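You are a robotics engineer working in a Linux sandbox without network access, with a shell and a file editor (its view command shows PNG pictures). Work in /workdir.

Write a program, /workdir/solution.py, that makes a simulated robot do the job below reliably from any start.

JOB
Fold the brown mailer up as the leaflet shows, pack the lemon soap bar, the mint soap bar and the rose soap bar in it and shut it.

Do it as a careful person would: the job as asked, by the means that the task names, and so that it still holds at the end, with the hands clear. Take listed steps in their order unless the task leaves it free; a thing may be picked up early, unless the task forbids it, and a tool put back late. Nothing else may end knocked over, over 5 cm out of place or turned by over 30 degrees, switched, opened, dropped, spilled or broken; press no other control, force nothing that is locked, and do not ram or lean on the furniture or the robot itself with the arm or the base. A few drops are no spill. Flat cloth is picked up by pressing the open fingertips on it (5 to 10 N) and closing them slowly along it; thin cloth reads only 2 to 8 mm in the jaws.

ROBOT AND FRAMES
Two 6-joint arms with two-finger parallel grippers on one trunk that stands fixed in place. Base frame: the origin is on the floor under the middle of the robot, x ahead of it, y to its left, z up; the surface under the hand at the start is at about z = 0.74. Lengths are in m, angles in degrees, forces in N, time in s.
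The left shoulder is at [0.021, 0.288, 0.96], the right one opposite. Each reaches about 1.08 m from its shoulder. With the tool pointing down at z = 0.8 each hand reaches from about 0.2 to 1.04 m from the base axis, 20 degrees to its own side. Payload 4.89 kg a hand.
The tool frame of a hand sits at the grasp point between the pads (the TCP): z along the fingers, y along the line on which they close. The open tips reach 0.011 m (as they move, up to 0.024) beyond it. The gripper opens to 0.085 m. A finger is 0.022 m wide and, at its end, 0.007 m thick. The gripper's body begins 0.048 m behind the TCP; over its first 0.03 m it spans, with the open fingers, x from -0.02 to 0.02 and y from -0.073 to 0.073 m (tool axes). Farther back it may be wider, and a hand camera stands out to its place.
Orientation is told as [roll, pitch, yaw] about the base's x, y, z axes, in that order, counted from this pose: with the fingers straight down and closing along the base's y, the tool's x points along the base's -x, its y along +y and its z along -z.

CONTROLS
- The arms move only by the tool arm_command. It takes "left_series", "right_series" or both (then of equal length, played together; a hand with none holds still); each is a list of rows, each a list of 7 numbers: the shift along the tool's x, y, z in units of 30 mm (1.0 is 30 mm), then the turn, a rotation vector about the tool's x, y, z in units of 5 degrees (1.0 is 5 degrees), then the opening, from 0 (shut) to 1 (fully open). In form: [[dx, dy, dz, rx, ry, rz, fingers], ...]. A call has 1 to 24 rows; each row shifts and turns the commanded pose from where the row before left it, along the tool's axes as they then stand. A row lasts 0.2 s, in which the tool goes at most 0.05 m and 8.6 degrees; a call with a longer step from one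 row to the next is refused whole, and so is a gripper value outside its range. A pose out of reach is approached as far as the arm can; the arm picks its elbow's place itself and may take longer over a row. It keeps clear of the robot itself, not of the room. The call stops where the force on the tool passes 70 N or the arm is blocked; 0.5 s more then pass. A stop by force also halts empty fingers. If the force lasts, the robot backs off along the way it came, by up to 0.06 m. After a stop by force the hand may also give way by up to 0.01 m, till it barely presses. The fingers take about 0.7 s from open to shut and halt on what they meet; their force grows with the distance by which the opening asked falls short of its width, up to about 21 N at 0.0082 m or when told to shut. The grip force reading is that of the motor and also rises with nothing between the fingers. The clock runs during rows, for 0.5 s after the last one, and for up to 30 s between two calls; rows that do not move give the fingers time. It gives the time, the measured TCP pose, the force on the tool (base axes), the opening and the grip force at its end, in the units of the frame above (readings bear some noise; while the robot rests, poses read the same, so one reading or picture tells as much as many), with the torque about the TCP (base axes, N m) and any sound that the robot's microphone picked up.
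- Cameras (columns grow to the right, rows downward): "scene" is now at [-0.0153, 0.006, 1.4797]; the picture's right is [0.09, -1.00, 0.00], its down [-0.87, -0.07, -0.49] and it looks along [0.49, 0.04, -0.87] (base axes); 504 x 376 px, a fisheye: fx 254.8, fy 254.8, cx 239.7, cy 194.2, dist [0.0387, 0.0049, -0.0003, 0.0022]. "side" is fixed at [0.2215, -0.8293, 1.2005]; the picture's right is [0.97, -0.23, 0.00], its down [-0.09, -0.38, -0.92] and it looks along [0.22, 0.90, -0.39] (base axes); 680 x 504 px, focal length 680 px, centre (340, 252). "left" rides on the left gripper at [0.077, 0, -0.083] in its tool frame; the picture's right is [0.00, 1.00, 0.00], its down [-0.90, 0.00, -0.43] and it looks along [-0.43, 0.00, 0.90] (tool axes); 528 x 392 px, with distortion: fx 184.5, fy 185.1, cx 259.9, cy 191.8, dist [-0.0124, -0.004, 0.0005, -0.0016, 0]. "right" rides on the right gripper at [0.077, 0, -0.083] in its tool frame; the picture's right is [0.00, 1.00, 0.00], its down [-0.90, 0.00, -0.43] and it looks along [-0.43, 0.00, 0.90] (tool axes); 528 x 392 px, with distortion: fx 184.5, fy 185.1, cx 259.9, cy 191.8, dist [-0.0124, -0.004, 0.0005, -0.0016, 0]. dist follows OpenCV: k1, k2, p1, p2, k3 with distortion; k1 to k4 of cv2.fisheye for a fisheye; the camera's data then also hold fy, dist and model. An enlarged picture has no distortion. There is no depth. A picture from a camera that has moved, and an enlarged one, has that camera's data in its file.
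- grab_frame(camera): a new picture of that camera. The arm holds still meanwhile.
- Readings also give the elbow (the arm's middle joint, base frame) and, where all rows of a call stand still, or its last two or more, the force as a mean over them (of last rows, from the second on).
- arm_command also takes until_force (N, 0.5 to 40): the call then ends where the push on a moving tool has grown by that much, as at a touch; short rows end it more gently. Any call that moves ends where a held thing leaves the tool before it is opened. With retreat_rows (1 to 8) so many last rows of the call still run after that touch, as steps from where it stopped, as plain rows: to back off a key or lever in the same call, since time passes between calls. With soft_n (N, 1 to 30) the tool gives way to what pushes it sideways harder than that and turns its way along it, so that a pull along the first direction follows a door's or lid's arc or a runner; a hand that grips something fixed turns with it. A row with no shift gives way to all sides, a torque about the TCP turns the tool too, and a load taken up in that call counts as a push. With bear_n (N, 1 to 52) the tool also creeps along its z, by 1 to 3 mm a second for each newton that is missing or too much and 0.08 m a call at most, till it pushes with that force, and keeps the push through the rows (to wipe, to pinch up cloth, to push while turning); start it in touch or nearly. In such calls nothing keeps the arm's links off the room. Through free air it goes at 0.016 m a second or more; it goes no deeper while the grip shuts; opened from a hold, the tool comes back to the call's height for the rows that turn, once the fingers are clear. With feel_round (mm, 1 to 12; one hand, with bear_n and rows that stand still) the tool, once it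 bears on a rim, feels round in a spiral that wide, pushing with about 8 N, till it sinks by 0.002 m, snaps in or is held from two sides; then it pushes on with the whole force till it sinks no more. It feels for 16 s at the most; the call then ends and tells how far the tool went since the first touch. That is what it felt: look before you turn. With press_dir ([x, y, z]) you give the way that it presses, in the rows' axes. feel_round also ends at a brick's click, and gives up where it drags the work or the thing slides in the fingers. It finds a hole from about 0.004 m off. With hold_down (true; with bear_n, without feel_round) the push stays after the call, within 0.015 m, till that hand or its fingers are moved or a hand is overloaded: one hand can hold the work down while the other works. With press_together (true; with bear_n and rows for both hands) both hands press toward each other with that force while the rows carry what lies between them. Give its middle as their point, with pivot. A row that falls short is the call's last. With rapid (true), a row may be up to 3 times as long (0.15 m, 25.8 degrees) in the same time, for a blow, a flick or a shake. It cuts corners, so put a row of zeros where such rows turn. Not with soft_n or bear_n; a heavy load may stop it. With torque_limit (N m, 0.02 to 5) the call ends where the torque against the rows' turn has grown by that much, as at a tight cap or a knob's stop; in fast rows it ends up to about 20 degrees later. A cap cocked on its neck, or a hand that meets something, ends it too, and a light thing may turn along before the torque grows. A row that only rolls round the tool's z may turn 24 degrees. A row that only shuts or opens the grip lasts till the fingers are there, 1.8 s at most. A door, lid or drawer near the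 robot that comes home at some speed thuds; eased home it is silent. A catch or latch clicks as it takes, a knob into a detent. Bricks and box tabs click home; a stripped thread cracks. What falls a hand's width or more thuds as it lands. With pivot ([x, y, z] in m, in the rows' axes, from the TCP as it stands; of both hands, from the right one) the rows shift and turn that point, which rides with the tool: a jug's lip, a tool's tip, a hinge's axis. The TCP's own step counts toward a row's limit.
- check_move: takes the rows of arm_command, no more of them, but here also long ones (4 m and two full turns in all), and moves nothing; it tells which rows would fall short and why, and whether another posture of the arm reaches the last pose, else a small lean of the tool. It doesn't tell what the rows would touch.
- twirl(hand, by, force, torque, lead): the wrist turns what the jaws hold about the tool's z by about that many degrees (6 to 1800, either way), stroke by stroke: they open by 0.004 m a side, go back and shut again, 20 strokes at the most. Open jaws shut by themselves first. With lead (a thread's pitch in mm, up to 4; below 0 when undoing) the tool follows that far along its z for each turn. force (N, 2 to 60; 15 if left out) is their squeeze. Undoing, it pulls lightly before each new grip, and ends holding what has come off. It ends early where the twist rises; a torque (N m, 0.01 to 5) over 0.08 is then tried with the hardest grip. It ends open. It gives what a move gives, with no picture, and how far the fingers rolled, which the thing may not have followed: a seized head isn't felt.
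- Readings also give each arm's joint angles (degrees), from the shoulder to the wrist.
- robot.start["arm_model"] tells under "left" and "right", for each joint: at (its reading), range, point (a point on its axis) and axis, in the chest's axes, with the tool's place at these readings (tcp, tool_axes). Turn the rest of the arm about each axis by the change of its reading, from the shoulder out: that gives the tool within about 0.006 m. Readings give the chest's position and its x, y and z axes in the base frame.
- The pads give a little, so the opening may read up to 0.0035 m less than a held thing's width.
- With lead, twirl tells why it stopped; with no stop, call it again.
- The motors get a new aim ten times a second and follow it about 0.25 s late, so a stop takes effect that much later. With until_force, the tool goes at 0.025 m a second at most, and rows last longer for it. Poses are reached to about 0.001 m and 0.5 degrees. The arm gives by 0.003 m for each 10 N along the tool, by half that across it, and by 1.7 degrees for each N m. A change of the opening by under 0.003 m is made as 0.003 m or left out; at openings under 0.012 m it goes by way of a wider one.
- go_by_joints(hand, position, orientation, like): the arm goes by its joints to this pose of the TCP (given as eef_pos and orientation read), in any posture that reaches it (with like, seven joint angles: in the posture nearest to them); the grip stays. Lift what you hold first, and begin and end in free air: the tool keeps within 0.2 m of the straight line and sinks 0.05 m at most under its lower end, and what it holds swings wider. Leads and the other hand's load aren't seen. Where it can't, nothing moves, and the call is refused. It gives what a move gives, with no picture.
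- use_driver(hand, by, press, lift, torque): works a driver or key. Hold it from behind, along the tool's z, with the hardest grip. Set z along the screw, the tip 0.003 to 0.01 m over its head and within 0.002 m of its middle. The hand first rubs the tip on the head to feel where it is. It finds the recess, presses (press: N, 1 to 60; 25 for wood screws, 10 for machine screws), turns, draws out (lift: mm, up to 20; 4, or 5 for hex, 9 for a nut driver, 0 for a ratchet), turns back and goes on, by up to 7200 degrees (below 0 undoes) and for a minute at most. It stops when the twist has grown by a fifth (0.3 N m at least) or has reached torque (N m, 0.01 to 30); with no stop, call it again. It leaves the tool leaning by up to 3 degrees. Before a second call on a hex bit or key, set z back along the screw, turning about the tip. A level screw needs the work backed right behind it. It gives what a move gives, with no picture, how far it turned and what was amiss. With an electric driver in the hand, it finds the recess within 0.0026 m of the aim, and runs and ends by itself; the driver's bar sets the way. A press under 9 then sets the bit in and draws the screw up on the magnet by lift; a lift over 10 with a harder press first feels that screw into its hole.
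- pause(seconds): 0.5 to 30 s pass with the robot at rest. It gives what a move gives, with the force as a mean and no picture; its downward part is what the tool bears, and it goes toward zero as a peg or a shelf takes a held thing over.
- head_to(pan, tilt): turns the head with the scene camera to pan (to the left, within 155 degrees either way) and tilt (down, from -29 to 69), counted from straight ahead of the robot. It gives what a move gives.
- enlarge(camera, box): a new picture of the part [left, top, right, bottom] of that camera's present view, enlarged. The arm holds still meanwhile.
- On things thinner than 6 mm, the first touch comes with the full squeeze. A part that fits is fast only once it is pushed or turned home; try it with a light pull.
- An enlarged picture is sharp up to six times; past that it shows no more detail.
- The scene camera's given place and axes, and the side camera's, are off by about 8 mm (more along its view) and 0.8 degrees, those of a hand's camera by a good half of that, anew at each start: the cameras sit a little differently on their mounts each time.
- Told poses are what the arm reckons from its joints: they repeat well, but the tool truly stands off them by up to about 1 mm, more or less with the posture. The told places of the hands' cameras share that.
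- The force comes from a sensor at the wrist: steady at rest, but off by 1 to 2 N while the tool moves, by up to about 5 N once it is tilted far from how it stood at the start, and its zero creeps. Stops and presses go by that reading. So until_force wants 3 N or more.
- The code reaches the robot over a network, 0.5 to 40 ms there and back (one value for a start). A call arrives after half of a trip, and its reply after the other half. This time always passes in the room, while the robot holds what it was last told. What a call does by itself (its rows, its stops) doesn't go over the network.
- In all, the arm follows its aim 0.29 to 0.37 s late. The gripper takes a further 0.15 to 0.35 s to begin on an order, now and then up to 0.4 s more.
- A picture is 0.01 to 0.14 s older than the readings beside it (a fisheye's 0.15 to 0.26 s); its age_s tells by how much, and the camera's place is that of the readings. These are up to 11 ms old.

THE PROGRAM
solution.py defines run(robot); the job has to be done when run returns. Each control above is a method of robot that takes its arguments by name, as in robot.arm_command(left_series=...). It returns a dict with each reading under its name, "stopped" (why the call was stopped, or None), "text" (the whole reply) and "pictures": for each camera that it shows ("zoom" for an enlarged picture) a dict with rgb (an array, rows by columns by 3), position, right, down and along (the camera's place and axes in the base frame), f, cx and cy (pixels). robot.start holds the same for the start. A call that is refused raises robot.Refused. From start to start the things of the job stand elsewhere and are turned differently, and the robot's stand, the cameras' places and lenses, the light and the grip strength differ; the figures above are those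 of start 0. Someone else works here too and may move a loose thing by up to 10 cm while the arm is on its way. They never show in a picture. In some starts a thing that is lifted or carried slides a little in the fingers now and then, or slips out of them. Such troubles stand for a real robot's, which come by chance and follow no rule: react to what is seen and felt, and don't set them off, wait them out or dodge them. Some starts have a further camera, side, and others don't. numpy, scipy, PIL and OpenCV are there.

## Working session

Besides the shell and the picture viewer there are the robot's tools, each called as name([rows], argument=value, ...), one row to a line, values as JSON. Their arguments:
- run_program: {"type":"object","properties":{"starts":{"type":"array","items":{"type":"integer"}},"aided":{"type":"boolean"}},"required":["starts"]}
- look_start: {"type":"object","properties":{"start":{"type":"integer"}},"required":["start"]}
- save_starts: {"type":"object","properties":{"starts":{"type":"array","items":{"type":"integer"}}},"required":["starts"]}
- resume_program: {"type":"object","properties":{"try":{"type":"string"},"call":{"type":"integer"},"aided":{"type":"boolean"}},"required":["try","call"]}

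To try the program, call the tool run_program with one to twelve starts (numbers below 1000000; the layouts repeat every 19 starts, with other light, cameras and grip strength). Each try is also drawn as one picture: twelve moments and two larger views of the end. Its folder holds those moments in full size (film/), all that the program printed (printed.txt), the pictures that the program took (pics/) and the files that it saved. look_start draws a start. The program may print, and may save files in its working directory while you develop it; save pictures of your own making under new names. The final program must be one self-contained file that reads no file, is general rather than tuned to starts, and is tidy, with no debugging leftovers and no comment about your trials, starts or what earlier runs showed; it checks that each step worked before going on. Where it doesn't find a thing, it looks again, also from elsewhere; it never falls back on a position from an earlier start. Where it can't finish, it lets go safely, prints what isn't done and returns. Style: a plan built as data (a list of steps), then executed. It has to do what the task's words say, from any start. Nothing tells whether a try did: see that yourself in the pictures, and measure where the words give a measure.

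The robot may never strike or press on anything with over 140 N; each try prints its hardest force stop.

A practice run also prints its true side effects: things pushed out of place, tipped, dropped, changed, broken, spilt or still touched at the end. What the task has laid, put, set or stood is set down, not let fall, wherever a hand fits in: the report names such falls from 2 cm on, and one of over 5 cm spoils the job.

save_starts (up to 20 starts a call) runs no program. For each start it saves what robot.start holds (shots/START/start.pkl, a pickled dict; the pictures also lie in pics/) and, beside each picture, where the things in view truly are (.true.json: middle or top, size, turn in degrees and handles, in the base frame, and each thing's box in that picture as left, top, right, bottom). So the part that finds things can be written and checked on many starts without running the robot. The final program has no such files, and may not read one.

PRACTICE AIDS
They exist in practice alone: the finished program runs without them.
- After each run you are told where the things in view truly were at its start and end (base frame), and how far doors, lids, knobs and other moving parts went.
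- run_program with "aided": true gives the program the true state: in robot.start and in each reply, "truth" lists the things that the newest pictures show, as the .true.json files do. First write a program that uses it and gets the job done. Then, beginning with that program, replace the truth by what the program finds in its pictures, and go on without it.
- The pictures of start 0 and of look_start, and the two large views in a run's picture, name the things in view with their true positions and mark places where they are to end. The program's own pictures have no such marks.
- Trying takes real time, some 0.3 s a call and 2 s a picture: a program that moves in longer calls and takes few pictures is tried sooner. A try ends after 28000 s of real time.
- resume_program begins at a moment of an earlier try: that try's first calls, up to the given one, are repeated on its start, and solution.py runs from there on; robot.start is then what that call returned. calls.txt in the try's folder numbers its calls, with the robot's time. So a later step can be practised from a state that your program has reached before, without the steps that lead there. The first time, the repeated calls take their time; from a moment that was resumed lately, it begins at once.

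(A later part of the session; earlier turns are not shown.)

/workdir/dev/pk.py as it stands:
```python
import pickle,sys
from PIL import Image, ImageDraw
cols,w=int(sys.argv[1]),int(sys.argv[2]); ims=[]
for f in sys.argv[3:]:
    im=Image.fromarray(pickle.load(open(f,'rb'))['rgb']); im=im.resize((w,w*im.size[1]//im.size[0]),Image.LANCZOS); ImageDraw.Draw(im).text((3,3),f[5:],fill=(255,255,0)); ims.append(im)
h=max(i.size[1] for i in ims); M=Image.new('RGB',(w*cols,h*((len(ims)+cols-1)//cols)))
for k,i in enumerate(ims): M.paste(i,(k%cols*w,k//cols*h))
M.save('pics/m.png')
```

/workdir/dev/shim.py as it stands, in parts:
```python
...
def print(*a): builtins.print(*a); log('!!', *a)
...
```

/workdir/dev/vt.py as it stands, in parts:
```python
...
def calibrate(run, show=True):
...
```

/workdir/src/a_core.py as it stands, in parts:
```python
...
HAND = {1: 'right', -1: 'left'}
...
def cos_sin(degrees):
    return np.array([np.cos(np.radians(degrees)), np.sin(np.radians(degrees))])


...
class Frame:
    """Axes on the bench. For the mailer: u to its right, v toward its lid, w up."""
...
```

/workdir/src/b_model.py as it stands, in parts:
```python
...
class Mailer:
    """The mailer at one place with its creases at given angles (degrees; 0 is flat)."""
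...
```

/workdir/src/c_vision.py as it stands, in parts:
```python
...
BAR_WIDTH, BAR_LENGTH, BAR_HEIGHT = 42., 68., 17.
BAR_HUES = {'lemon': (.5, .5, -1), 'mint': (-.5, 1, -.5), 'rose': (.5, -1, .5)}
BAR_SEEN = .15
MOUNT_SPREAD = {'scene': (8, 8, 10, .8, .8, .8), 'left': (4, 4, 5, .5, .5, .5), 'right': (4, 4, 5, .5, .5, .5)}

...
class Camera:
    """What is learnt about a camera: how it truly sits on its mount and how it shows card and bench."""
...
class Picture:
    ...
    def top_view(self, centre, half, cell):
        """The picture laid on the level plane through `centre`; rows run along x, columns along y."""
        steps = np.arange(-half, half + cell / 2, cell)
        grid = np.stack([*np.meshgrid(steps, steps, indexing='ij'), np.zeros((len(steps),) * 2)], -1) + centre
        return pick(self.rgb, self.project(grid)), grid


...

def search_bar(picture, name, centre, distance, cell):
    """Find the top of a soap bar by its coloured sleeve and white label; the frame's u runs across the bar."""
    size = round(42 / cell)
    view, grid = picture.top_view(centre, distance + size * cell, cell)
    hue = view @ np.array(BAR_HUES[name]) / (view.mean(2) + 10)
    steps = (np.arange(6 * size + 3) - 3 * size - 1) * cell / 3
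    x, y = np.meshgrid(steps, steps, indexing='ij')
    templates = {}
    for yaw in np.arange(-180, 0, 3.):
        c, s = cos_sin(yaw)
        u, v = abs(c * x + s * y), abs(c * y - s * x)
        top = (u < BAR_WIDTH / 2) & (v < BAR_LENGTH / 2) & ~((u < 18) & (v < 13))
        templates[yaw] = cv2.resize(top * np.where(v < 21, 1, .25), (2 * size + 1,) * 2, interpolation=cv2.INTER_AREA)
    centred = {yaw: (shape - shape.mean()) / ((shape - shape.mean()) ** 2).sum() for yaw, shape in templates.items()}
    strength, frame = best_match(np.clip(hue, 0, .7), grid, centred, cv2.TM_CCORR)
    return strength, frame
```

run_program(starts=[7], aided=true)

```text
start 7: the program ran to its end; ended at 682 s after 306 calls; force stops 0; side effects: none; picture: runs/056_start7/film.png
truly, at the start (base frame, m): brown mailer middle [0.367, -0.056, 0.741], turned -85.0 degrees; lemon soap bar middle [0.651, 0.232, 0.748], turned -114.0 degrees; brown mailer inside top [0.371, -0.056, 0.743], turned -85.0 degrees; mint soap bar middle [0.606, -0.25, 0.748], turned 68.0 degrees; rose soap bar middle [0.659, -0.151, 0.748], turned -148.0 degrees; filter housing middle [0.615, -0.403, 0.789], turned -90.0 degrees; filter housing middle [0.525, -0.403, 0.789], turned -90.0 degrees; silt cartridge middle [0.61, -0.485, 0.783], turned -90.0 degrees; mineral cartridge middle [0.53, -0.485, 0.783], turned -90.0 degrees; filter housing middle [0.435, -0.403, 0.789], turned -90.0 degrees; carbon cartridge middle [0.45, -0.485, 0.783], turned -90.0 degrees; brown mailer right lid wing middle [0.54, -0.147, 0.741], turned to 0.0 degrees (shut 90.0, open 0.0); brown mailer right inner wall middle [0.384, -0.249, 0.741], turned to -0.0 degrees (shut 90.0, open 0.0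); brown mailer right back ear middle [0.458, -0.162, 0.741], turned to 0.0 degrees (shut 90.0, open 0.0); soap parcel leaflet middle [0.82, -0.028, 0.873], turned -87.0 degrees; brown mailer left lid wing middle [0.522, 0.062, 0.741], turned to 0.0 degrees (shut 90.0, open 0.0)
truly, at the end (base frame, m): brown mailer middle [0.382, -0.017, 0.741], turned -93.0 degrees; lemon soap bar middle [0.389, 0.035, 0.751], turned -98.0 degrees; brown mailer inside top [0.386, -0.017, 0.743], turned -93.0 degrees; mint soap bar middle [0.383, -0.071, 0.751], turned 90.0 degrees; rose soap bar middle [0.385, -0.018, 0.751], turned -93.0 degrees; filter housing middle [0.435, -0.403, 0.789], turned -90.0 degrees; filter housing middle [0.525, -0.403, 0.789], turned -90.0 degrees; red ringed valve middle [0.5, 0.33, 0.774], turned -90.0 degrees; spout ring middle [0.417, 0.355, 0.746], turned -90.0 degrees; blue ringed valve middle [0.5, 0.388, 0.774], turned -90.0 degrees; valve collar middle [0.405, 0.435, 0.754], turned -90.0 degrees; carbon cartridge middle [0.45, -0.485, 0.783], turned -90.0 degrees; blue button middle [0.57, 0.33, 0.747], turned -90.0 degrees; mineral cartridge middle [0.53, -0.485, 0.783], turned -90.0 degrees; brown mailer right wall top middle [0.376, -0.107, 0.805], turned to 86.7 degrees (shut 90.0, open 0.0); filter housing middle [0.615, -0.403, 0.789], turned -90.0 degrees
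truly, parts that move: brown mailer right lid wing turns from 90 (shut) to 0 (open) degrees: 0 at the start, 0 to 149.8 on the way, 89 at the end; brown mailer right inner wall turns from 90 (shut) to 0 (open) degrees: -0 at the start, -0 to 125.5 on the way, 92.6 at the end; brown mailer right back ear turns from 90 (shut) to 0 (open) degrees: 0 at the start, -27.7 to 157.7 on the way, 89.8 at the end; brown mailer left lid wing turns from 90 (shut) to 0 (open) degrees: 0 at the start, 0 to 146.9 on the way, 89 at the end; brown mailer right wall top turns from 90 (shut) to 0 (open) degrees: -0 at the start, -0.5 to 87.6 on the way, 86.7 at the end; brown mailer right outer wall turns from 90 (shut) to 0 (open) degrees: -0 at the start, -0.1 to 90.5 on the way, 89.6 at the end; brown mailer back wall turns from 90 (shut) to 0 (open) degrees: -0 at the start, -0.1 to 147.7 on the way, 91 at the end; brown mailer left back ear turns from 90 (shut) to 0 (open) degrees: 0 at the start, -27.7 to 145 on the way, 89.5 at the end
```

```bash
cd /workdir && dev/l 1 150
```

```text
runs/056_start7
== 0 find the blank and the bars (call 0, 0 s)
 5 r 0.2,49.3,34.5 F -0,-0,1 | M0.7,7.2/1.9 lemo(-272,306,8/-27) mint(207,236,8/-25) rose(111,294,8/-61)
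   (6 stopped in row 18 (right hand): the force on the tool changed by as much as)
 6 r -0.3,49.8,2.9 F -1,-0,0 | 
  fit 30 share 0.95 at [355.4 -60.8 -85.9] err [-3.6 11.9  1. ]  0.1s
  fit 30 share 0.90 at [367.4 -56.4 -85.2] err [-0.  -0.5  0.2]  0.6s
  bar 32 lemon 0.33 at [453.6 142.2 -40.8] err [-103.6 -728.4  -12. ]
  bar 32 lemon 0.39 at [-263.   307.3  -28.8] err [ 0.4 -0.4  0. ]
  bar 32 mint 0.28 at [213.6 222.8 -25.8] err [ 1.4 -0.4  1. ]
  bar 32 rose 0.28 at [120.1 280.9 -61.8] err [-1.6 -1.4  1. ]
  bar 32 rose 0.15 at [-401.6  234.7  -67.8] err [-91.6 514.6  -5. ]
 33 r 267.9,29.5,210.2 F -0,0,-0 l -370.6,83.7,210.6 F 1,0,-1 | M-0.0,-0.5/0.2
== 1 make room round the blank (call 33, 42 s)
  next [370.   0. -90.] cost now 3273 z 740.2
 34 r 196.0,-1.2,40.3 F -0,-1,1 l -194.9,-0.7,41.0 F 0,0,-0 | 
 35 r 196.0,-0.9,12.9 F -0,-0,0 l -194.8,-0.6,13.1 F 1,-0,0 | 
 36 r 195.9,-0.7,2.2 F -0,-4,18 l -194.7,-0.4,2.2 F -1,-3,17 | 
 37 r 142.3,-8.5,2.1 F 9,-0,20 l -247.9,23.1,2.4 F 4,-5,16 | M-36.8,8.2/-3.8
 38 r 139.3,-9.9,149.6 F -1,-0,-0 l -250.1,23.8,151.0 F 0,-1,-0 | M-38.7,8.3/-3.8
 39 r 320.9,49.4,209.8 F -0,-0,0 l -320.2,49.5,211.2 F 0,-0,-1 | M17.2,2.0/1.1
  fit 40 share 0.97 at [372.2 -17.6 -89.1] err [-0.4 -0.2  0.3]  0.1s
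  bar 42 lemon 0.23 at [ 420.2 -118.5  -18.9] err [-390.8 -671.6    6. ]
  bar 42 lemon 0.40 at [-245.7  283.8  -24.9] err [1.2 0.4 0. ]
  bar 42 mint 0.27 at [235.6 232.4 -21.9] err [2.2 0.4 1. ]
  bar 42 rose 0.27 at [138.4 283.9 -57.9] err [-0.8 -0.6  1. ]
  bar 42 rose 0.15 at [-415.2  188.4  -57.9] err [-104.8  551.4    1. ]
  next None cost now 219 z 740.2
 43 r 303.7,42.6,209.5 F -0,-0,0 l -336.8,52.3,210.9 F 1,-0,-0 | M-0.4,-0.2/0.3
== 2 fold the front wall up (call 43, 56 s)
 44 r -17.0,27.0,34.7 F -0,1,1 | 
 45 r -17.1,26.7,11.2 F -1,1,1 | 
 46 r -17.0,27.1,4.9 F 4,-8,38 | 
  fit 47 share 0.91 at [372.5 -17.5 -89.1] err [-0.3  0.   0.1]  0.1s
 48 l -28.2,-129.8,32.2 F 0,0,-1 | 
 49 l -27.8,-124.0,1.7 F -0,-10,4 | M-0.5,1.2/0.1
 50 l -28.0,-123.2,6.4 F 1,-6,-1 | FW=4
 51 l -28.5,-112.4,34.8 F -1,-13,3 | FW=32 M-0.7,3.2/-0.1
 52 l -28.3,-128.0,5.7 F 0,0,-0 | FW=12
 53 l -27.9,-21.5,27.6 F -2,-8,15 | FW=144 LFE=-18 RFE=-18
 55 l -150.2,-59.4,171.5 F 1,0,-1 | FW=88 LFE=-13 RFE=-13
  fit 58 share 0.95 at [375.3 -17.2 -89.3] err [ 0.  -0.3  0.1]  0.1s
  gauge front wall 106 M0.0,-0.3/0.1
== 3 raise the back wall and the lid (call 58, 96 s)
 59 r 21.2,130.0,39.3 F 2,-1,-0 | 
 60 r 21.5,131.2,12.0 F 1,-1,-1 | 
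 61 r 21.5,131.0,4.9 F 5,-5,30 | 
  fit 62 share 0.89 at [375.2 -17.  -89.3] err [-0.2 -0.2  0.1]  0.1s
 63 l 10.1,283.6,32.2 F 1,-0,0 | 
 64 l 9.9,277.0,1.7 F 1,5,-1 | 
 65 l 10.0,276.3,6.8 F 2,5,-3 | TF=6
 66 l 9.5,265.8,33.0 F 2,8,1 | TF=35
 67 l 10.0,282.9,5.9 F 1,2,1 | TF=12
 68 l 10.1,214.4,38.3 F -1,0,10 w2.7 | TF=89
 70 r 193.1,-0.7,35.2 F -0,-0,-0 w55.9 | 
 71 r 192.8,-0.8,11.6 F -0,-0,0 w55.9 | 
 72 r 192.9,0.6,2.9 F -3,-4,27 w59.1 | 
 73 l 11.0,-67.2,149.1 F 4,-3,6 w2.7 | BW=133 L=7 TF=-50
 75 l -200.4,60.7,261.3 F 1,1,-1 | BW=73 TF=-1
   (76 stopped in row 3 (right hand): the held thing left the tool; the commanded )
 77 r 192.3,-0.7,110.2 F -0,-0,-0 w54.8 | L=1
  fit 79 share 0.93 at [376.  -17.2 -89.3] err [-0.1 -0.7  0.3] l-3 tf1 rlw-3 llw-3 0.1s
  gauge back wall 76 
== 4 crease the back wall (call 79, 147 s)
 80 r 191.5,-0.3,35.4 F -1,-0,1 w55.9 | 
 81 r 191.6,-0.0,11.6 F -0,-0,0 w55.9 | 
 82 r 192.8,0.5,2.9 F -0,-3,27 w60.5 | 
  fit 83 share 0.89 at [376.  -16.9 -89.3] err [ 0.2 -0.4  0. ] l-3 tf1 rlw-3 llw-2 0.1s
 84 l 9.1,66.2,43.3 F 0,2,-1 | BW=84
 85 l 9.8,20.0,29.3 F -3,11,18 | BW=141 LBE=-5 M0.2,-1.4/0.3 RBE=-5
 87 l -230.3,99.9,200.1 F 1,0,-0 | BW=88 RBE=-12
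   (88 stopped in row 4 (right hand): the held thing left the tool; the commanded )
  fit 91 share 0.95 at [375.  -17.2 -89. ] err [-0.1 -0.2 -0. ] l0 tf-2 rlw-1 llw-0 0.1s
  gauge back wall 88 M-0.1,-0.2/-0.0
== 5 fold the left back ear in (call 91, 184 s)
 92 r 29.8,-4.7,39.8 F 1,-0,-0 | 
 93 r 21.5,1.1,11.3 F 0,0,0 | LBE=-12
 94 r 21.7,1.1,4.7 F 3,-4,24 | 
  fit 95 share 0.79 at [375.  -17.3 -89. ] err [-0.3 -0.4  0.1] l0 tf-1 rlw0 llw-0 0.1s
 96 l -138.2,36.9,18.1 F 0,-0,0 w85.0 | 
 97 l -132.5,8.0,26.1 F 0,2,-2 w42.4 | BW=94 LBE=35
 98 l -90.4,11.0,31.3 F 0,-1,-1 w23.5 | BW=79 LBE=104 LLW=8 M1.7,0.7/-0.7
 99 l -63.0,29.9,13.2 F -1,-1,-1 | L=-1 LBE=145 M0.5,4.2/-3.2
 101 l -230.0,-25.5,149.6 F 1,0,-1 | LBE=86
 103 r 303.5,38.4,209.7 F -0,-0,0 l -336.6,51.1,209.3 F -0,0,-1 | M0.4,2.8/-3.0
  fit 104 share 0.90 at [378.7 -18.2 -92.3] err [-0.5 -0.8  0.3] l-7 tf0 rlw-4 llw4 0.1s
  gauge left back ear 87 M-0.5,-0.8/0.3
== 6 fold the left front ear in (call 104, 220 s)
 105 r 29.8,-4.9,39.7 F 1,-0,-0 | 
 106 r 20.8,0.8,11.6 F 1,-0,-0 | 
 107 r 20.9,1.1,4.5 F 3,-5,23 | 
  fit 108 share 0.75 at [379.  -17.8 -92.3] err [-0.2 -0.6  0.1] l-6 tf-2 rlw0 llw3 0.1s
 109 l -88.7,-23.3,14.8 F -1,-1,1 | FW=91 LFE=115
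 110 l -61.4,-25.9,15.0 F -1,-0,0 | FW=82 LBE=98 LFE=150
 112 l -200.3,-20.7,149.7 F 1,-0,-1 | LBE=86 LFE=89
  fit 115 share 0.88 at [379.3 -17.6 -92.2] err [-0.4 -1.   0.2] l-7 tf0 rlw-5 llw4 0.1s
  gauge left front ear 97 
== 7 fold the right back ear in (call 119, 256 s)
 120 l -30.8,-5.3,39.4 F 1,-0,1 | 
 121 l -22.3,0.2,11.2 F 1,-1,-1 | 
 122 l -22.0,0.4,4.7 F -2,-5,22 | 
  fit 123 share 0.73 at [379.3 -17.3 -92.2] err [-0.1 -0.6 -0. ] l-7 tf-2 rlw-5 llw0 0.1s
 124 r 138.3,38.2,16.9 F 1,-0,-1 w84.8 | 
 125 r 132.5,8.0,25.6 F 1,1,-1 w42.9 | BW=93 RBE=36
 126 r 90.7,10.9,30.9 F 4,-1,0 w23.5 | BW=85 RBE=109
 127 r 63.8,29.8,13.0 F 3,-1,-1 | BW=80 RBE=158
 129 r 229.8,-25.9,149.6 F -0,-1,-0 | M0.5,0.2/0.1 RBE=94
  fit 132 share 0.90 at [379.6 -17.7 -92.2] err [ 0.  -0.8  0.2] l-4 tf-1 rlw-2 llw6 0.1s
  gauge right back ear 93 M0.0,-0.8/0.2
== 8 fold the right front ear in (call 132, 295 s)
 133 l -29.9,-5.4,39.0 F 1,-0,-1 | 
 134 l -21.5,0.4,10.9 F 0,-1,0 | 
 135 l -21.6,0.9,4.7 F -1,-4,24 | 
  fit 136 share 0.75 at [379.8 -16.6 -92.2] err [ 1.1 -0.3  0.1] l-3 tf-2 rlw-2 llw0 0.1s
 137 r 88.3,-23.5,15.4 F 1,0,1 | FW=90 M1.1,-0.4/0.0 RFE=116
 138 r 61.3,-26.3,15.2 F -0,2,0 | FW=82 RBE=100 RFE=151
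 140 r 200.7,-20.2,149.9 F -0,0,-0 | RBE=94 RFE=90
  fit 143 share 0.92 at [380.  -17.8 -92.3] err [-0.1 -1.1  0.3] l-4 tf-1 rlw-3 llw6 0.1s
 144 r 130.4,90.3,169.0 F -1,-0,-1 | M0.1,-0.7/0.1
  gauge right front ear 97 
== 9 square the front and back walls (call 147, 330 s)
 148 l -30.1,-4.7,39.1 F -0,-1,0 | 
 149 l -21.3,0.9,11.1 F 1,-1,0 | 
 150 l -21.1,1.0,4.7 F -2,-5,27 | 
  fit 151 share 0.79 at [379.8 -17.  -92.2] err [ 0.8 -0.3  0. ] l-3 tf-2 rlw-2 llw0 0.1s
 152 r 60.5,-61.6,51.8 F 1,-2,1 | FW=93
 153 r 190.7,-40.1,120.0 F -0,-0,0 | FW=88
 154 r 40.6,56.3,50.8 F -2,1,1 | BW=92
 155 r 230.5,100.3,199.1 F -1,0,-0 | BW=88
  fit 158 share 0.96 at [379.9 -17.5 -92.3] err [ 0.2 -0.6  0.3] l-1 tf-2 rlw-3 llw6 0.1s
  gauge back wall 89 
== 10 fold the right side wall up and roll it in (call 158, 356 s)
 159 l -30.0,-4.3,38.7 F 0,-1,0 | 
 160 l -21.4,0.5,10.6 F 0,-1,-0 | 
 161 l -21.2,0.6,4.7 F -2,-5,26 | 
  fit 162 share 0.76 at [379.8 -16.6 -92.3] err [ 1.1 -0.1  0.1] l-2 tf-1 rlw-1 llw0 0.1s
 163 r 240.9,-12.0,28.9 F -0,-0,1 | M1.2,-0.2/0.1
 164 r 233.6,-11.9,0.1 F 8,-3,3 | 
 165 r 194.9,-11.9,59.9 F 4,1,5 | RIW=56 RWT=10
 166 r 243.6,-12.3,19.4 F -2,-0,1 | RIW=25 RWT=1
 167 r 243.7,-12.2,3.5 F -0,0,0 | 
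 168 r 54.7,-11.4,91.5 F 2,-0,1 | RIW=53 ROW=90 RWT=12
 169 r 76.4,14.4,47.9 F 2,-2,1 w45.1 | RIW=118 ROW=87 RWT=9
   (170 stopped in row 5 (right hand): the held thing left the tool; the commanded )
 171 r 88.9,21.5,26.0 F 3,0,2 w15.9 | M2.3,0.7/0.1 RBE=90 RIW=126 ROW=90 RWT=45
 172 l -21.4,1.0,10.7 F 0,-1,-0 r 89.7,20.8,24.1 F 4,-0,2 w10.8 | M1.0,-0.5/0.4 RIW=123 RWT=54
 173 r 89.9,20.4,16.5 F 7,-0,15 w9.2 | M-0.1,0.6/-0.4 RIW=119 RWT=60
   (174 heard: click)
 174 r 89.8,20.3,14.3 F 4,-1,20 w9.7 | RIW=100 RWT=80
 175 r 90.0,20.1,13.1 F 4,-0,28 w9.7 | RIW=93 RWT=88
 176 r 199.5,-20.7,180.0 F -1,-1,-0 | M0.1,-0.4/0.0
  fit 179 share 0.94 at [379.8 -16.8 -92.4] err [ 0.  -0.2  0.4] l-0 tf-2 rlw-2 llw7 0.1s
  gauge right outer wall 90 
== 11 fold the left side wall up and roll it in (call 179, 396 s)
 180 r 29.8,-5.3,38.9 F 1,0,0 | 
 181 r 20.7,0.1,10.6 F 1,-1,-0 | 
 182 r 20.5,0.2,4.6 F 3,-5,26 | 
  fit 183 share 0.80 at [379.8 -16.9 -92.3] err [-0.3 -0.1 -0.2] l-0 tf-2 rlw0 llw7 0.1s
 184 l -240.9,-11.9,28.8 F 0,1,0 | 
 185 l -233.4,-10.9,0.2 F -8,2,6 | 
 186 l -195.1,-11.6,59.6 F -4,1,5 | LIW=57 LWT=10
 187 l -243.4,-12.0,19.0 F -0,1,-1 | LIW=25 LWT=1
 188 l -243.4,-11.7,2.7 F 0,-0,0 | 
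 189 l -54.9,-12.3,90.8 F -2,-0,1 | LIW=54 LWT=12
 190 l -75.5,14.3,47.8 F 0,-1,1 w45.6 | LBE=89 LIW=118 LOW=87 LWT=9
   (191 stopped in row 5 (left hand): the held thing left the tool; the commanded p)
   (192 stopped in row 1 (left hand): the held thing left the tool; the commanded p)
 193 l -89.1,21.1,25.3 F 3,1,1 w15.1 | LIW=125 LOW=90 LWT=46 M-1.9,0.5/0.1
 194 r 21.3,1.1,10.8 F 0,0,-1 l -89.9,21.1,24.4 F 0,1,2 w10.5 | LIW=123 LWT=55 M-0.6,-1.0/-0.7
 195 l -89.4,21.3,17.4 F -1,0,13 w9.2 | LIW=120 LWT=60 M0.9,0.6/0.2
 196 l -89.6,21.2,15.6 F -1,-0,20 w9.2 | LIW=108 LWT=73
   (197 heard: click)
 197 l -89.4,21.0,13.9 F -2,-0,26 w9.7 | LIW=95 LWT=86
 198 l -89.3,20.7,12.7 F -2,0,35 w9.7 | LIW=87 LWT=94
 199 l -200.0,-20.1,179.5 F 1,-0,-0 | M0.6,-0.4/-0.4
  fit 202 share 0.87 at [379.5 -17.2 -92.8] err [-0.2 -0.6 -0.2] l0 tf-1 rlw-1 llw9 0.1s
  gauge left outer wall 90 
== 12 pack the lemon soap bar (call 202, 437 s)
  carry -1 yaw -114 [[-262, 259, 36], [-262, 259, 36], [-260, -15, 36], [-165, -14, 86]] tight 0
 203 l -262.0,259.6,79.8 F 1,-0,-0 w64.0 | 
  bar 205 lemon 0.51 at [-261.7  260.   -21.2] err [ 1.2 -0.6  0. ]
  carry -1 yaw -114 [[-261, 260, 36], [-261, 260, 36], [-260, -15, 36], [-165, -14, 86]] tight 0
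 206 l -261.1,259.5,33.5 F 0,-0,0 w64.0 | 
 207 l -260.9,259.4,7.2 F 0,-0,-0 w64.0 | 
 208 l -260.9,259.4,7.9 F 0,0,-1 w42.1 | lemo(-261,258,11/-21)
 209 l -25.5,3.1,33.4 F -0,0,-0 w42.1 | lemo(-25,1,36/-0)
 210 l -25.3,3.2,11.1 F 0,0,-0 w42.1 | M0.2,-0.1/0.1 lemo(-25,1,14/-0)
 211 l -25.6,3.8,34.0 F -0,-0,-0 w47.3 | lemo(-25,1,11/-0)
 212 l -14.9,3.6,40.2 F 0,1,-1 | lemo(-51,4,11/-4)
  bar 216 lemon 0.24 at [-52.3   4.4  -3.2] err [0.5 0.8 1. ]
== 13 pack the mint soap bar (call 217, 462 s)
  carry 1 yaw -111 [[220, 239, 36], [220, 239, 36], [220, -14, 36], [165, -15, 86]] tight 43
 218 r 220.5,239.2,79.8 F 1,-1,0 w64.5 | 
  bar 220 mint 0.24 at [220.9 238.8 -18.2] err [1.2 0.4 1. ]
  carry 1 yaw -111 [[220, 238, 36], [220, 238, 36], [220, -14, 36], [165, -15, 86]] tight 44
 221 r 220.8,238.6,33.8 F 0,-0,0 w64.5 | 
 222 r 220.9,238.3,7.2 F 1,-0,0 w64.5 | 
 223 r 221.1,238.9,8.0 F 1,-0,-1 w42.1 | mint(221,238,11/-19)
 224 r 26.1,3.9,32.1 F 0,-1,-0 w42.1 | mint(27,3,36/-0)
 225 r 26.5,4.1,10.7 F 1,-1,-0 w42.1 | mint(27,3,14/-0)
 226 r 26.5,4.2,32.9 F 1,-1,-0 w47.3 | mint(27,3,11/-0)
 227 r 16.4,4.3,38.3 F 1,-0,-0 | mint(55,5,11/4)
  bar 231 mint 0.34 at [53.8  5.7  2.8] err [ 0.5  0.8 -1. ]
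== 14 pack the rose soap bar (call 232, 488 s)
  carry 1 yaw -147 [[120, 284, 36], [220, 284, 36], [220, -15, 36], [165, -15, 86]] tight 26
 233 r 121.1,284.9,79.0 F 0,-0,0 w64.8 | 
  bar 235 rose 0.26 at [119.5 285.8 -54.2] err [0.2 0.4 1. ]
  carry 1 yaw -147 [[119, 285, 36], [220, 285, 36], [220, -15, 36], [165, -15, 86]] tight 26
 236 r 119.8,286.1,33.1 F 0,-1,1 w64.8 | 
 237 r 119.9,286.0,6.9 F 1,-0,1 w64.8 | 
 238 r 119.7,286.4,7.6 F -0,-0,-0 w42.1 | 
 240 r 0.2,4.2,31.2 F 0,-0,0 w42.1 | rose(1,3,34/-0)
   (241 stopped in row 1 (right hand): the force on the tool changed by as much as )
 241 r 0.1,4.2,15.3 F 0,-0,2 w42.1 | rose(1,3,18/-0)
 242 r -0.1,3.7,34.1 F 1,-0,-0 w47.3 | rose(1,3,11/1)
  bar 246 rose 0.26 at [-0.2  4.   2.8] err [0.5 0.8 2. ]
== 15 fold the right lid wing in (call 247, 513 s)
 248 l -102.2,-22.6,87.8 F -1,-1,1 | 
 249 l -97.3,-22.2,74.6 F 0,-1,0 | 
 250 l -96.3,-21.7,63.8 F -0,-2,15 | 
  fit 251 share 0.83 at [379.4 -17.2 -92.7] err [-0.2  0.3  0.2] l1 tf-3 rlw-1 llw8 0.1s
 253 r 84.1,38.1,108.1 F 4,3,-1 w47.5 | M0.9,-1.4/-1.0 RLW=99 mint(55,2,13/2/t1)
 254 r 67.8,37.2,107.8 F 3,1,-1 w36.7 | RLW=128
 255 r 55.0,42.8,107.9 F 2,1,-1 w24.0 | RLW=150
 257 r 200.7,-20.0,179.8 F 0,0,-0 | RLW=88
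 259 r 300.9,54.3,210.1 F -1,-1,-0 l -339.3,23.9,210.3 F 1,1,-1 | M0.8,-0.4/-0.3
  fit 260 share 0.88 at [378.5 -17.6 -93.5] err [0.4 0.5 0.5] l-0 tf-2 rlw87 llw8 0.1s
  gauge right lid wing 88 M0.4,0.5/0.5
== 16 fold the left lid wing in (call 260, 552 s)
 261 r 103.7,-22.9,87.8 F 0,-0,0 | 
 262 r 98.1,-22.6,74.4 F -0,-0,0 | 
 263 r 97.1,-22.2,63.7 F 2,-4,19 | 
  fit 264 share 0.89 at [378.6 -17.3 -93.5] err [0.7 0.1 0. ] l-0 tf-3 rlw85 llw7 0.1s
 265 l -126.1,99.9,107.4 F 0,-2,0 w46.7 | M0.8,0.2/-0.1
 266 l -83.9,38.5,108.0 F -1,-0,0 w46.7 | LLW=98 M0.7,0.4/0.4
 267 l -67.1,36.6,107.4 F -2,-2,0 w36.7 | L=1 LLW=124
 268 l -54.4,42.1,107.3 F -0,-3,-0 w24.0 | L=-1 LLW=147
 270 l -200.3,-20.5,180.3 F 1,-0,1 | BW=90 LLW=87
  fit 273 share 0.81 at [379.3 -17.2 -93.4] err [ 0.9 -0.2  0.4] l1 tf-1 rlw86 llw87 0.1s
  gauge left lid wing 88 
== 17 crease the tuck flap (call 273, 591 s)
 274 r 103.2,-22.4,87.4 F -0,-0,0 | 
 275 r 98.6,-22.1,74.3 F 0,0,0 | 
 276 r 97.5,-22.1,63.6 F 1,-4,20 | 
  fit 277 share 0.91 at [379.2 -17.2 -93.3] err [0.6 0.  0.3] l1 tf-1 rlw85 llw87 0.1s
 278 l 19.6,51.6,182.7 F 4,-0,-0 w3.2 | 
 279 l 20.0,69.9,170.4 F 2,-2,-1 w3.2 | BW=85 L=-11 M-0.0,2.5/-0.3 TF=73 lemo(-53,7,11/-5) mint(55,7,11/2)
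 281 l 19.4,41.9,177.8 F 1,-0,-2 w2.7 | BW=89 L=0 TF=43
 282 l -160.8,0.1,260.0 F 1,-0,-1 w19.7 | TF=36
 283 r 181.4,-40.4,170.1 F 0,-0,-0 | LWT=92
  fit 285 share 0.89 at [381.1 -17.3 -93.8] err [-0.3 -0.1 -0.2] l-1 tf40 rlw87 llw86 0.1s
  gauge tuck flap 43 M-0.3,-0.1/-0.2
== 18 shut the lid (call 285, 628 s)
 286 r 102.9,-22.3,87.6 F -0,0,0 | 
 287 r 98.4,-21.8,74.2 F 0,0,0 | 
 288 r 97.5,-22.0,63.6 F 0,-4,18 | 
  fit 289 share 0.88 at [381.4 -16.8 -93.8] err [ 0.5 -0.  -0.1] l-1 tf41 rlw94 llw87 0.1s
 290 l -15.2,84.1,205.7 F 1,-0,-0 w56.7 | M0.3,-0.0/0.5
 291 l -15.4,16.2,156.0 F -1,0,4 w57.2 | L=15 TF=81
 292 l -15.6,22.9,140.3 F 1,-1,4 w40.0 | L=11 TF=119
 293 l -15.1,-16.1,96.9 F 0,-3,5 w38.9 | L=51
 294 l -15.2,-23.5,79.9 F 3,3,2 w39.7 | L=67 TF=114
 295 l -15.3,-43.1,70.0 F 1,1,2 w57.5 | L=78 TF=100
 296 l -15.4,-44.2,56.7 F 0,0,3 w57.5 | L=90 TF=90
 298 l -15.9,-33.8,93.5 F 1,-1,-0 w57.2 | LLW=89
  fit 302 share 0.91 at [380.8 -16.5 -93.4] err [0.4 1.2 0.4]  0.1s
 303 l -200.9,0.7,130.6 F -0,1,0 | M0.4,1.3/0.4
  gauge lid 90 
ALL BW=89 FW=88 L=90 LBE=89 LFE=89 LIW=87 LLW=89 LOW=90 LWT=92 RBE=90 RFE=90 RIW=93 RLW=88 ROW=90 RWT=88 TF=90
END 681.6
306 681.6 s arm_command
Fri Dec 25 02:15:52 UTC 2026
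```

View /workdir/runs/056_start7/film.png

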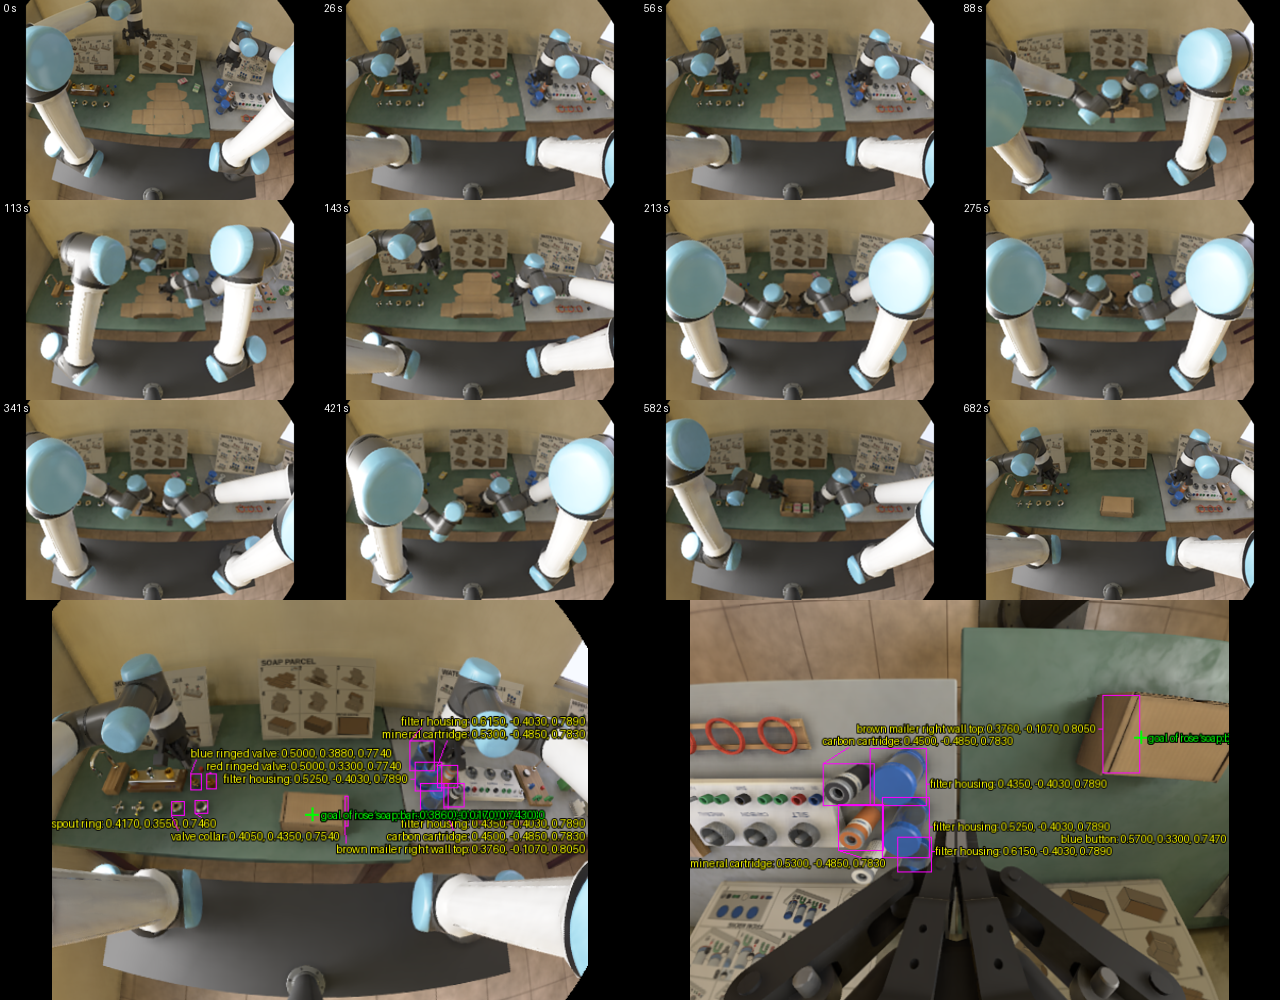

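```bash
cd /workdir && python3 dev/pk.py 4 440 runs/056_start7/v{031,032,205,216,220,231,246,305}.pkl
```

```text
Traceback (most recent call last):
  File "/workdir/dev/pk.py", line 5, in <module>
    im=Image.fromarray(pickle.load(open(f,'rb'))['rgb']); im=im.resize((w,w*im.size[1]//im.size[0]),Image.LANCZOS); ImageDraw.Draw(im).text((3,3),f[5:],fill=(255,255,0)); ims.append(im)
                                   ~~~~^^^^^^^^
FileNotFoundError: [Errno 2] No such file or directory: 'runs/056_start7/v216.pkl'
```

View /workdir/pics/m.png

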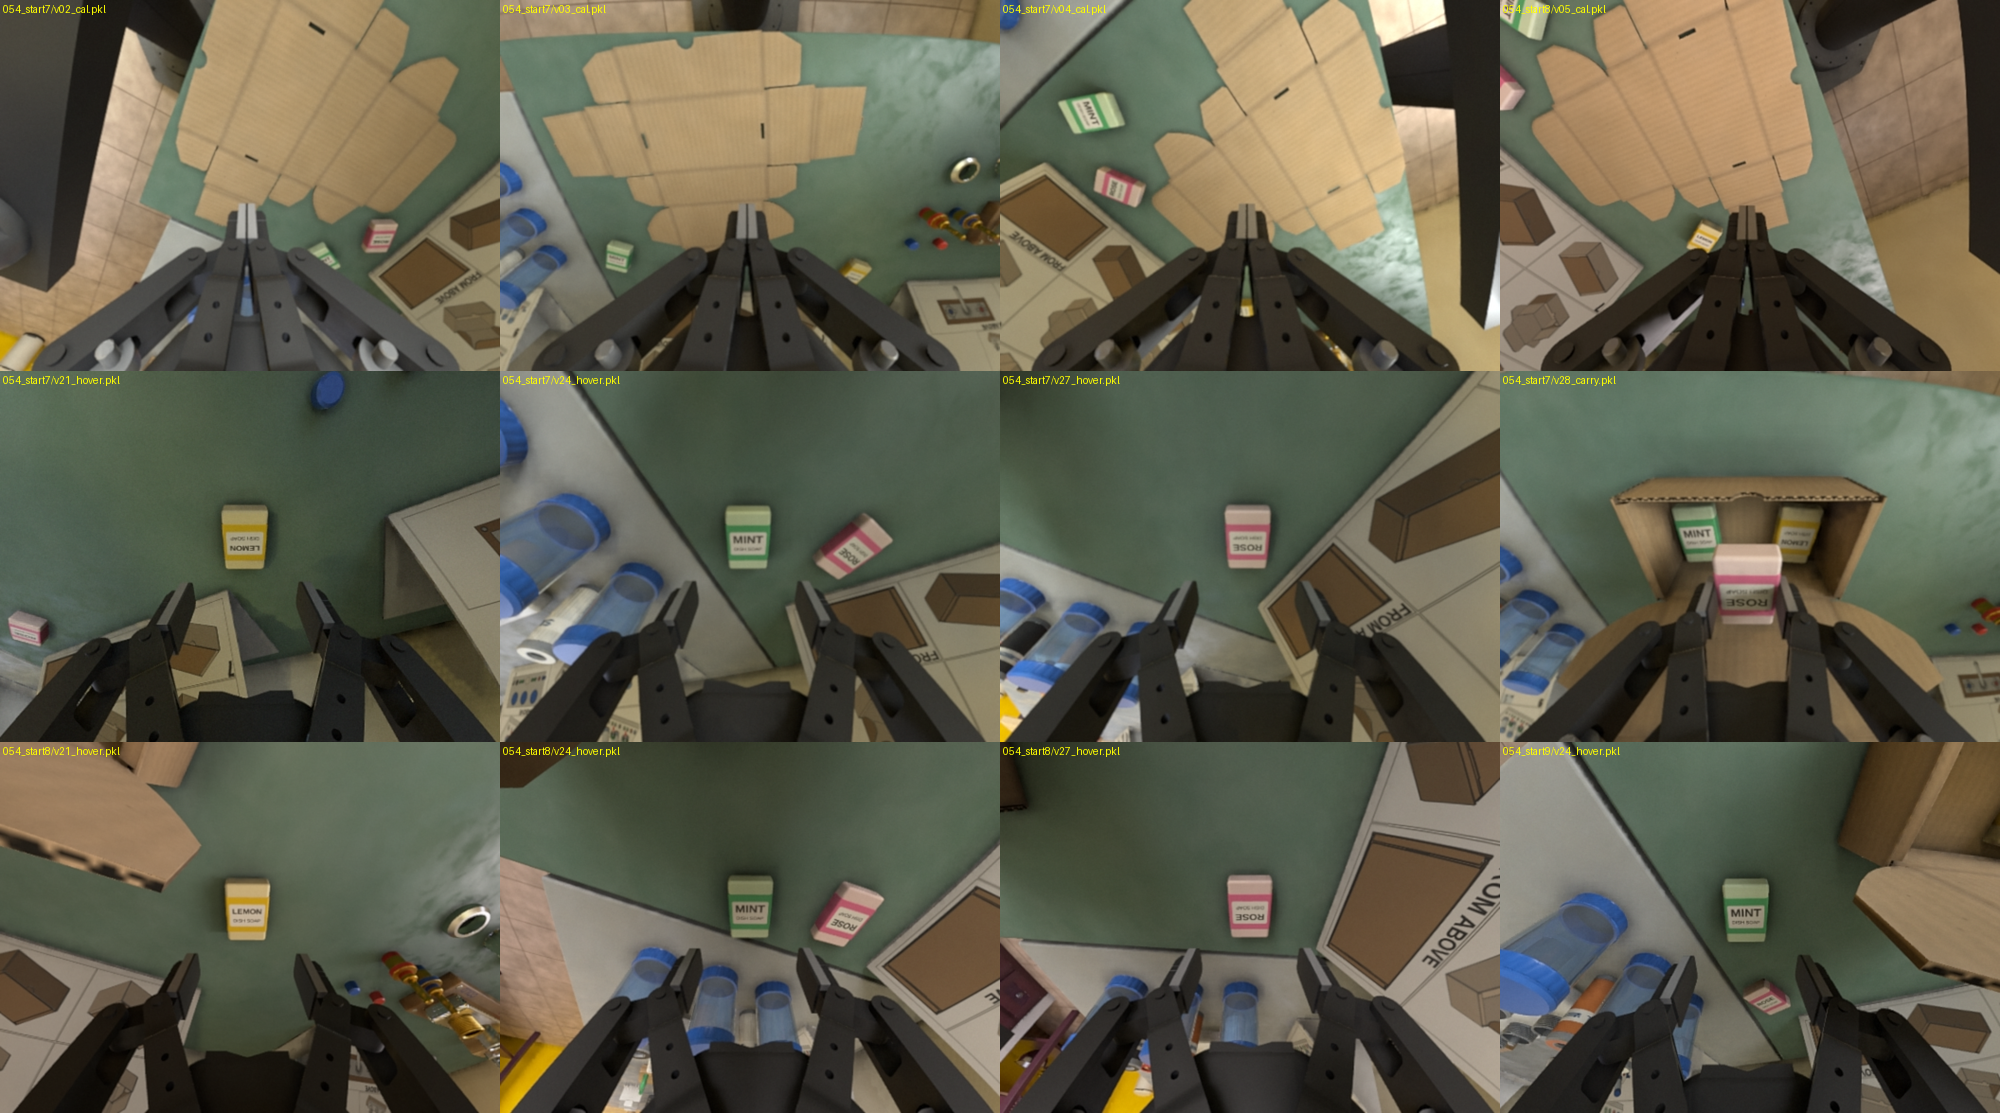

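```bash
cd /workdir && python3 - <<'E'
s=open('src/c_vision.py').read()
a=s.index("BAR_HUES ="); b=s.index("MOUNT_SPREAD")
s=s[:a]+'''CARD_COLOUR = np.array([.72, .57, .40])
# A sleeve's colour is told by the lesser of two mixes of red, green and blue.
BAR_HUES = {'lemon': ((-1, 2, -1), (1, 0, -1)), 'mint': ((-1, 1, 0), (0, 1.5, -1.5)), 'rose': ((1, -1, 0), (.5, -2, 1.5))}
BAR_SEEN = .15
'''+s[b:]
a=s.index("def search_bar")
s=s[:a]+'''def search_bar(picture, name, centre, distance, cell):
    """Find the top of a soap bar: two coloured bands with a white label between them and pale ends beyond.

    Returns how clearly the bands stand out, and a frame whose u runs across the bar.
    """
    size = round(42 / cell)
    view, grid = picture.top_view(centre, distance + size * cell, cell)
    view = view * CARD_COLOUR / picture.camera.card
    hue = np.float32(np.clip((view @ np.transpose(BAR_HUES[name])).min(2) / (view.mean(2) + 10), 0, .6))
    steps = (np.arange(6 * size + 3) - 3 * size - 1) * cell / 3
    x, y = np.meshgrid(steps, steps, indexing='ij')

    def mean_over(patch):
        patch = cv2.resize(np.float32(patch), (2 * size + 1,) * 2, interpolation=cv2.INTER_AREA)
        return cv2.matchTemplate(hue, patch / patch.sum(), cv2.TM_CCORR)

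    results = []
    for yaw in np.arange(-180, 0, 3.):
        c, s = cos_sin(yaw)
        u, v = c * x + s * y, c * y - s * x
        bands = np.min([mean_over((abs(u - side * 10) < 10.5) & (abs(v - end * 17) < 3.5)) for side in HAND for end in HAND], axis=0)
        rest = np.maximum(mean_over((abs(u) < 16) & (abs(v) < 11)), mean_over((abs(u) < 18) & (abs(abs(v) - 28) < 5)))
        _, score, _, (column, row) = cv2.minMaxLoc(bands - rest)
        results.append((score, yaw, row + size, column + size))
    score, yaw, row, column = max(results)
    return score, Frame(*grid[row, column], yaw)
'''
open('src/c_vision.py','w').write(s)
E
cat > dev/t4.py <<'E'
import pickle, glob, sys, time
for f in sorted(glob.glob('/workdir/src/*.py')): exec(open(f).read())
np.set_printoptions(precision=1, suppress=True, linewidth=200)
def load(f):
    p = pickle.load(open(f, 'rb')); c = Camera(p['camera']); vars(c).update(p['cams'][p['camera']]); m = p['mailer']
    return p, Picture(c, p), m and Mailer(Frame(*m[:4]), m[4])
def test(pic, truth, tag, centre=None):
    s = tag
    for name in BAR_HUES:
        T = [t for t in truth if t['name'] == name + ' soap bar']; t0 = time.time()
        hand = pic.camera.name != 'scene'
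        if hand: c = pic.position + pic.axes[2] * (pic.position[2] - 757) / -pic.axes[2][2]; c[:2] = (c[:2] + pic.position[:2]) / 2
        else: c = pic.position + (d := np.array([(252 - pic.data['cx']) / pic.data['f'], (252 - pic.data['cy']) / pic.data['f'], 1]) @ pic.axes) * (pic.position[2] - 757) / -d[2]
        if T: c[2] = T[0]['centre'][2] * 1000 + 8.5
        a = search_bar(pic, name, c, *((110, 1.) if hand else (240, 2.))); e = np.array([999, 0])
        if T: e = a[1].origin[:2] - np.array(T[0]['centre'][:2]) * 1000
        ok = np.linalg.norm(e) < 12
        s += ' | %s %.2f %s' % (name[0], a[0], '%4.1f %4.1f %2.0f' % (*e, (a[1].yaw - T[0]['yaw'] + 90) % 180 - 90) if ok else '    false   ')
    print(s, '%.1fs' % (time.time() - t0))
if __name__ == '__main__':
    for f in sys.argv[1:]:
        p, pic, M = load(f); test(pic, p['truth'], f[5:] + ' ' + p['camera'][0])
E
ls runs/056_start7/v*; python3 dev/t4.py runs/056_start7/v{031,032,041,205,215,220,230,235,245,260}.pkl; cat > dev/t5.py <<'E'
from t4 import *
import vt
for run in sorted(glob.glob('runs/054_*'))[1:]:
    P, pics, M = vt.calibrate(run, False)
    for i in (1, 21, 24, 27, 28, 29): test(pics[i], P[i]['truth'], run[5:] + ' %d' % i)
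E
python3 dev/t5.py
```

```text
runs/056_start7/v004.pkl
runs/056_start7/v010.pkl
runs/056_start7/v013.pkl
runs/056_start7/v016.pkl
runs/056_start7/v020.pkl
runs/056_start7/v023.pkl
runs/056_start7/v026.pkl
runs/056_start7/v029.pkl
runs/056_start7/v030.pkl
runs/056_start7/v031.pkl
runs/056_start7/v032.pkl
runs/056_start7/v040.pkl
runs/056_start7/v041.pkl
runs/056_start7/v042.pkl
runs/056_start7/v047.pkl
runs/056_start7/v058.pkl
runs/056_start7/v062.pkl
runs/056_start7/v079.pkl
runs/056_start7/v083.pkl
runs/056_start7/v091.pkl
runs/056_start7/v095.pkl
runs/056_start7/v104.pkl
runs/056_start7/v108.pkl
runs/056_start7/v115.pkl
runs/056_start7/v118.pkl
runs/056_start7/v123.pkl
runs/056_start7/v132.pkl
runs/056_start7/v136.pkl
runs/056_start7/v143.pkl
runs/056_start7/v146.pkl
runs/056_start7/v151.pkl
runs/056_start7/v158.pkl
runs/056_start7/v162.pkl
runs/056_start7/v179.pkl
runs/056_start7/v183.pkl
runs/056_start7/v202.pkl
runs/056_start7/v205.pkl
runs/056_start7/v215.pkl
runs/056_start7/v220.pkl
runs/056_start7/v230.pkl
runs/056_start7/v235.pkl
runs/056_start7/v245.pkl
runs/056_start7/v251.pkl
runs/056_start7/v260.pkl
runs/056_start7/v264.pkl
runs/056_start7/v273.pkl
runs/056_start7/v277.pkl
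runs/056_start7/v285.pkl
runs/056_start7/v289.pkl
runs/056_start7/v302.pkl
runs/056_start7/v305.pkl
056_start7/v031.pkl s | l 0.03     false    | m 0.38  2.1 -0.5  1 | r 0.34  1.1 -1.5  1 0.5s
056_start7/v032.pkl s | l 0.28  3.3  2.9  0 | m 0.03     false    | r 0.00     false    0.5s
056_start7/v041.pkl s | l 0.03     false    | m 0.38  2.3  0.9  1 | r 0.33 -0.7 -2.1 -2 0.5s
056_start7/v205.pkl l | l 0.26  2.6  1.2  0 | m 0.02     false    | r 0.00     false    0.5s
056_start7/v215.pkl l | l 0.22  0.2 -4.3  1 | m 0.00     false    | r 0.00     false    0.5s
056_start7/v220.pkl r | l 0.02     false    | m 0.34  1.8  0.3  1 | r 0.34  0.8  0.3 -2 0.5s
056_start7/v230.pkl r | l 0.18  0.3 -5.8  1 | m 0.33  1.3  2.2 -1 | r 0.00     false    0.5s
056_start7/v235.pkl r | l 0.01     false    | m 0.01     false    | r 0.31  0.0 -0.8  1 0.5s
056_start7/v245.pkl r | l 0.18  1.3 -1.8  1 | m 0.33  1.3  1.2 -1 | r 0.33  1.3  2.2  2 0.5s
056_start7/v260.pkl s | l 0.25  1.1 -1.2  2 | m 0.43  1.1  0.8  0 | r 0.40  1.1 -0.2  0 0.4s
054_start8 1 | l 0.28  1.3 -2.9 -1 | m 0.39  1.3  1.1 -2 | r 0.36 -0.7  0.1  1 0.4s
054_start8 21 | l 0.30  2.0 -1.6 -1 | m 0.01     false    | r 0.00     false    0.5s
054_start8 24 | l 0.01     false    | m 0.35  1.2 -1.3 -2 | r 0.31 -3.8 -0.3 -5 0.5s
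054_start8 27 | l 0.01     false    | m 0.01     false    | r 0.38  1.9 -1.4  1 0.5s
054_start8 28 | l 0.15  2.1  5.9 -2 | m 0.31  1.1 -2.1 -1 | r 0.27  2.1  0.9 -3 0.5s
054_start8 29 | l 0.27 -0.0 -3.0 -2 | m 0.39  1.0  1.0  1 | r 0.37 -0.0 -1.0  0 0.5s
054_start9 1 | l 0.26 -0.3  1.0  1 | m 0.34  1.7  0.0 -1 | r 0.30 -0.3  3.0  3 0.5s
054_start9 21 | l 0.23  1.6  0.9 -2 | m 0.01     false    | r 0.00     false    0.5s
054_start9 24 | l 0.02     false    | m 0.37  1.8 -0.7 -1 | r 0.00     false    0.5s
054_start9 27 | l 0.01     false    | m 0.01     false    | r 0.34  1.5  0.5  0 0.5s
054_start9 28 | l 0.19  3.5  2.6 -1 | m 0.30 -0.5 -4.4  0 | r 0.30  0.5 -2.4 -2 0.6s
054_start9 29 | l 0.26 -1.9 -2.8 -3 | m 0.34  2.1  3.2  0 | r 0.30  2.1  1.2  4 0.4s
```

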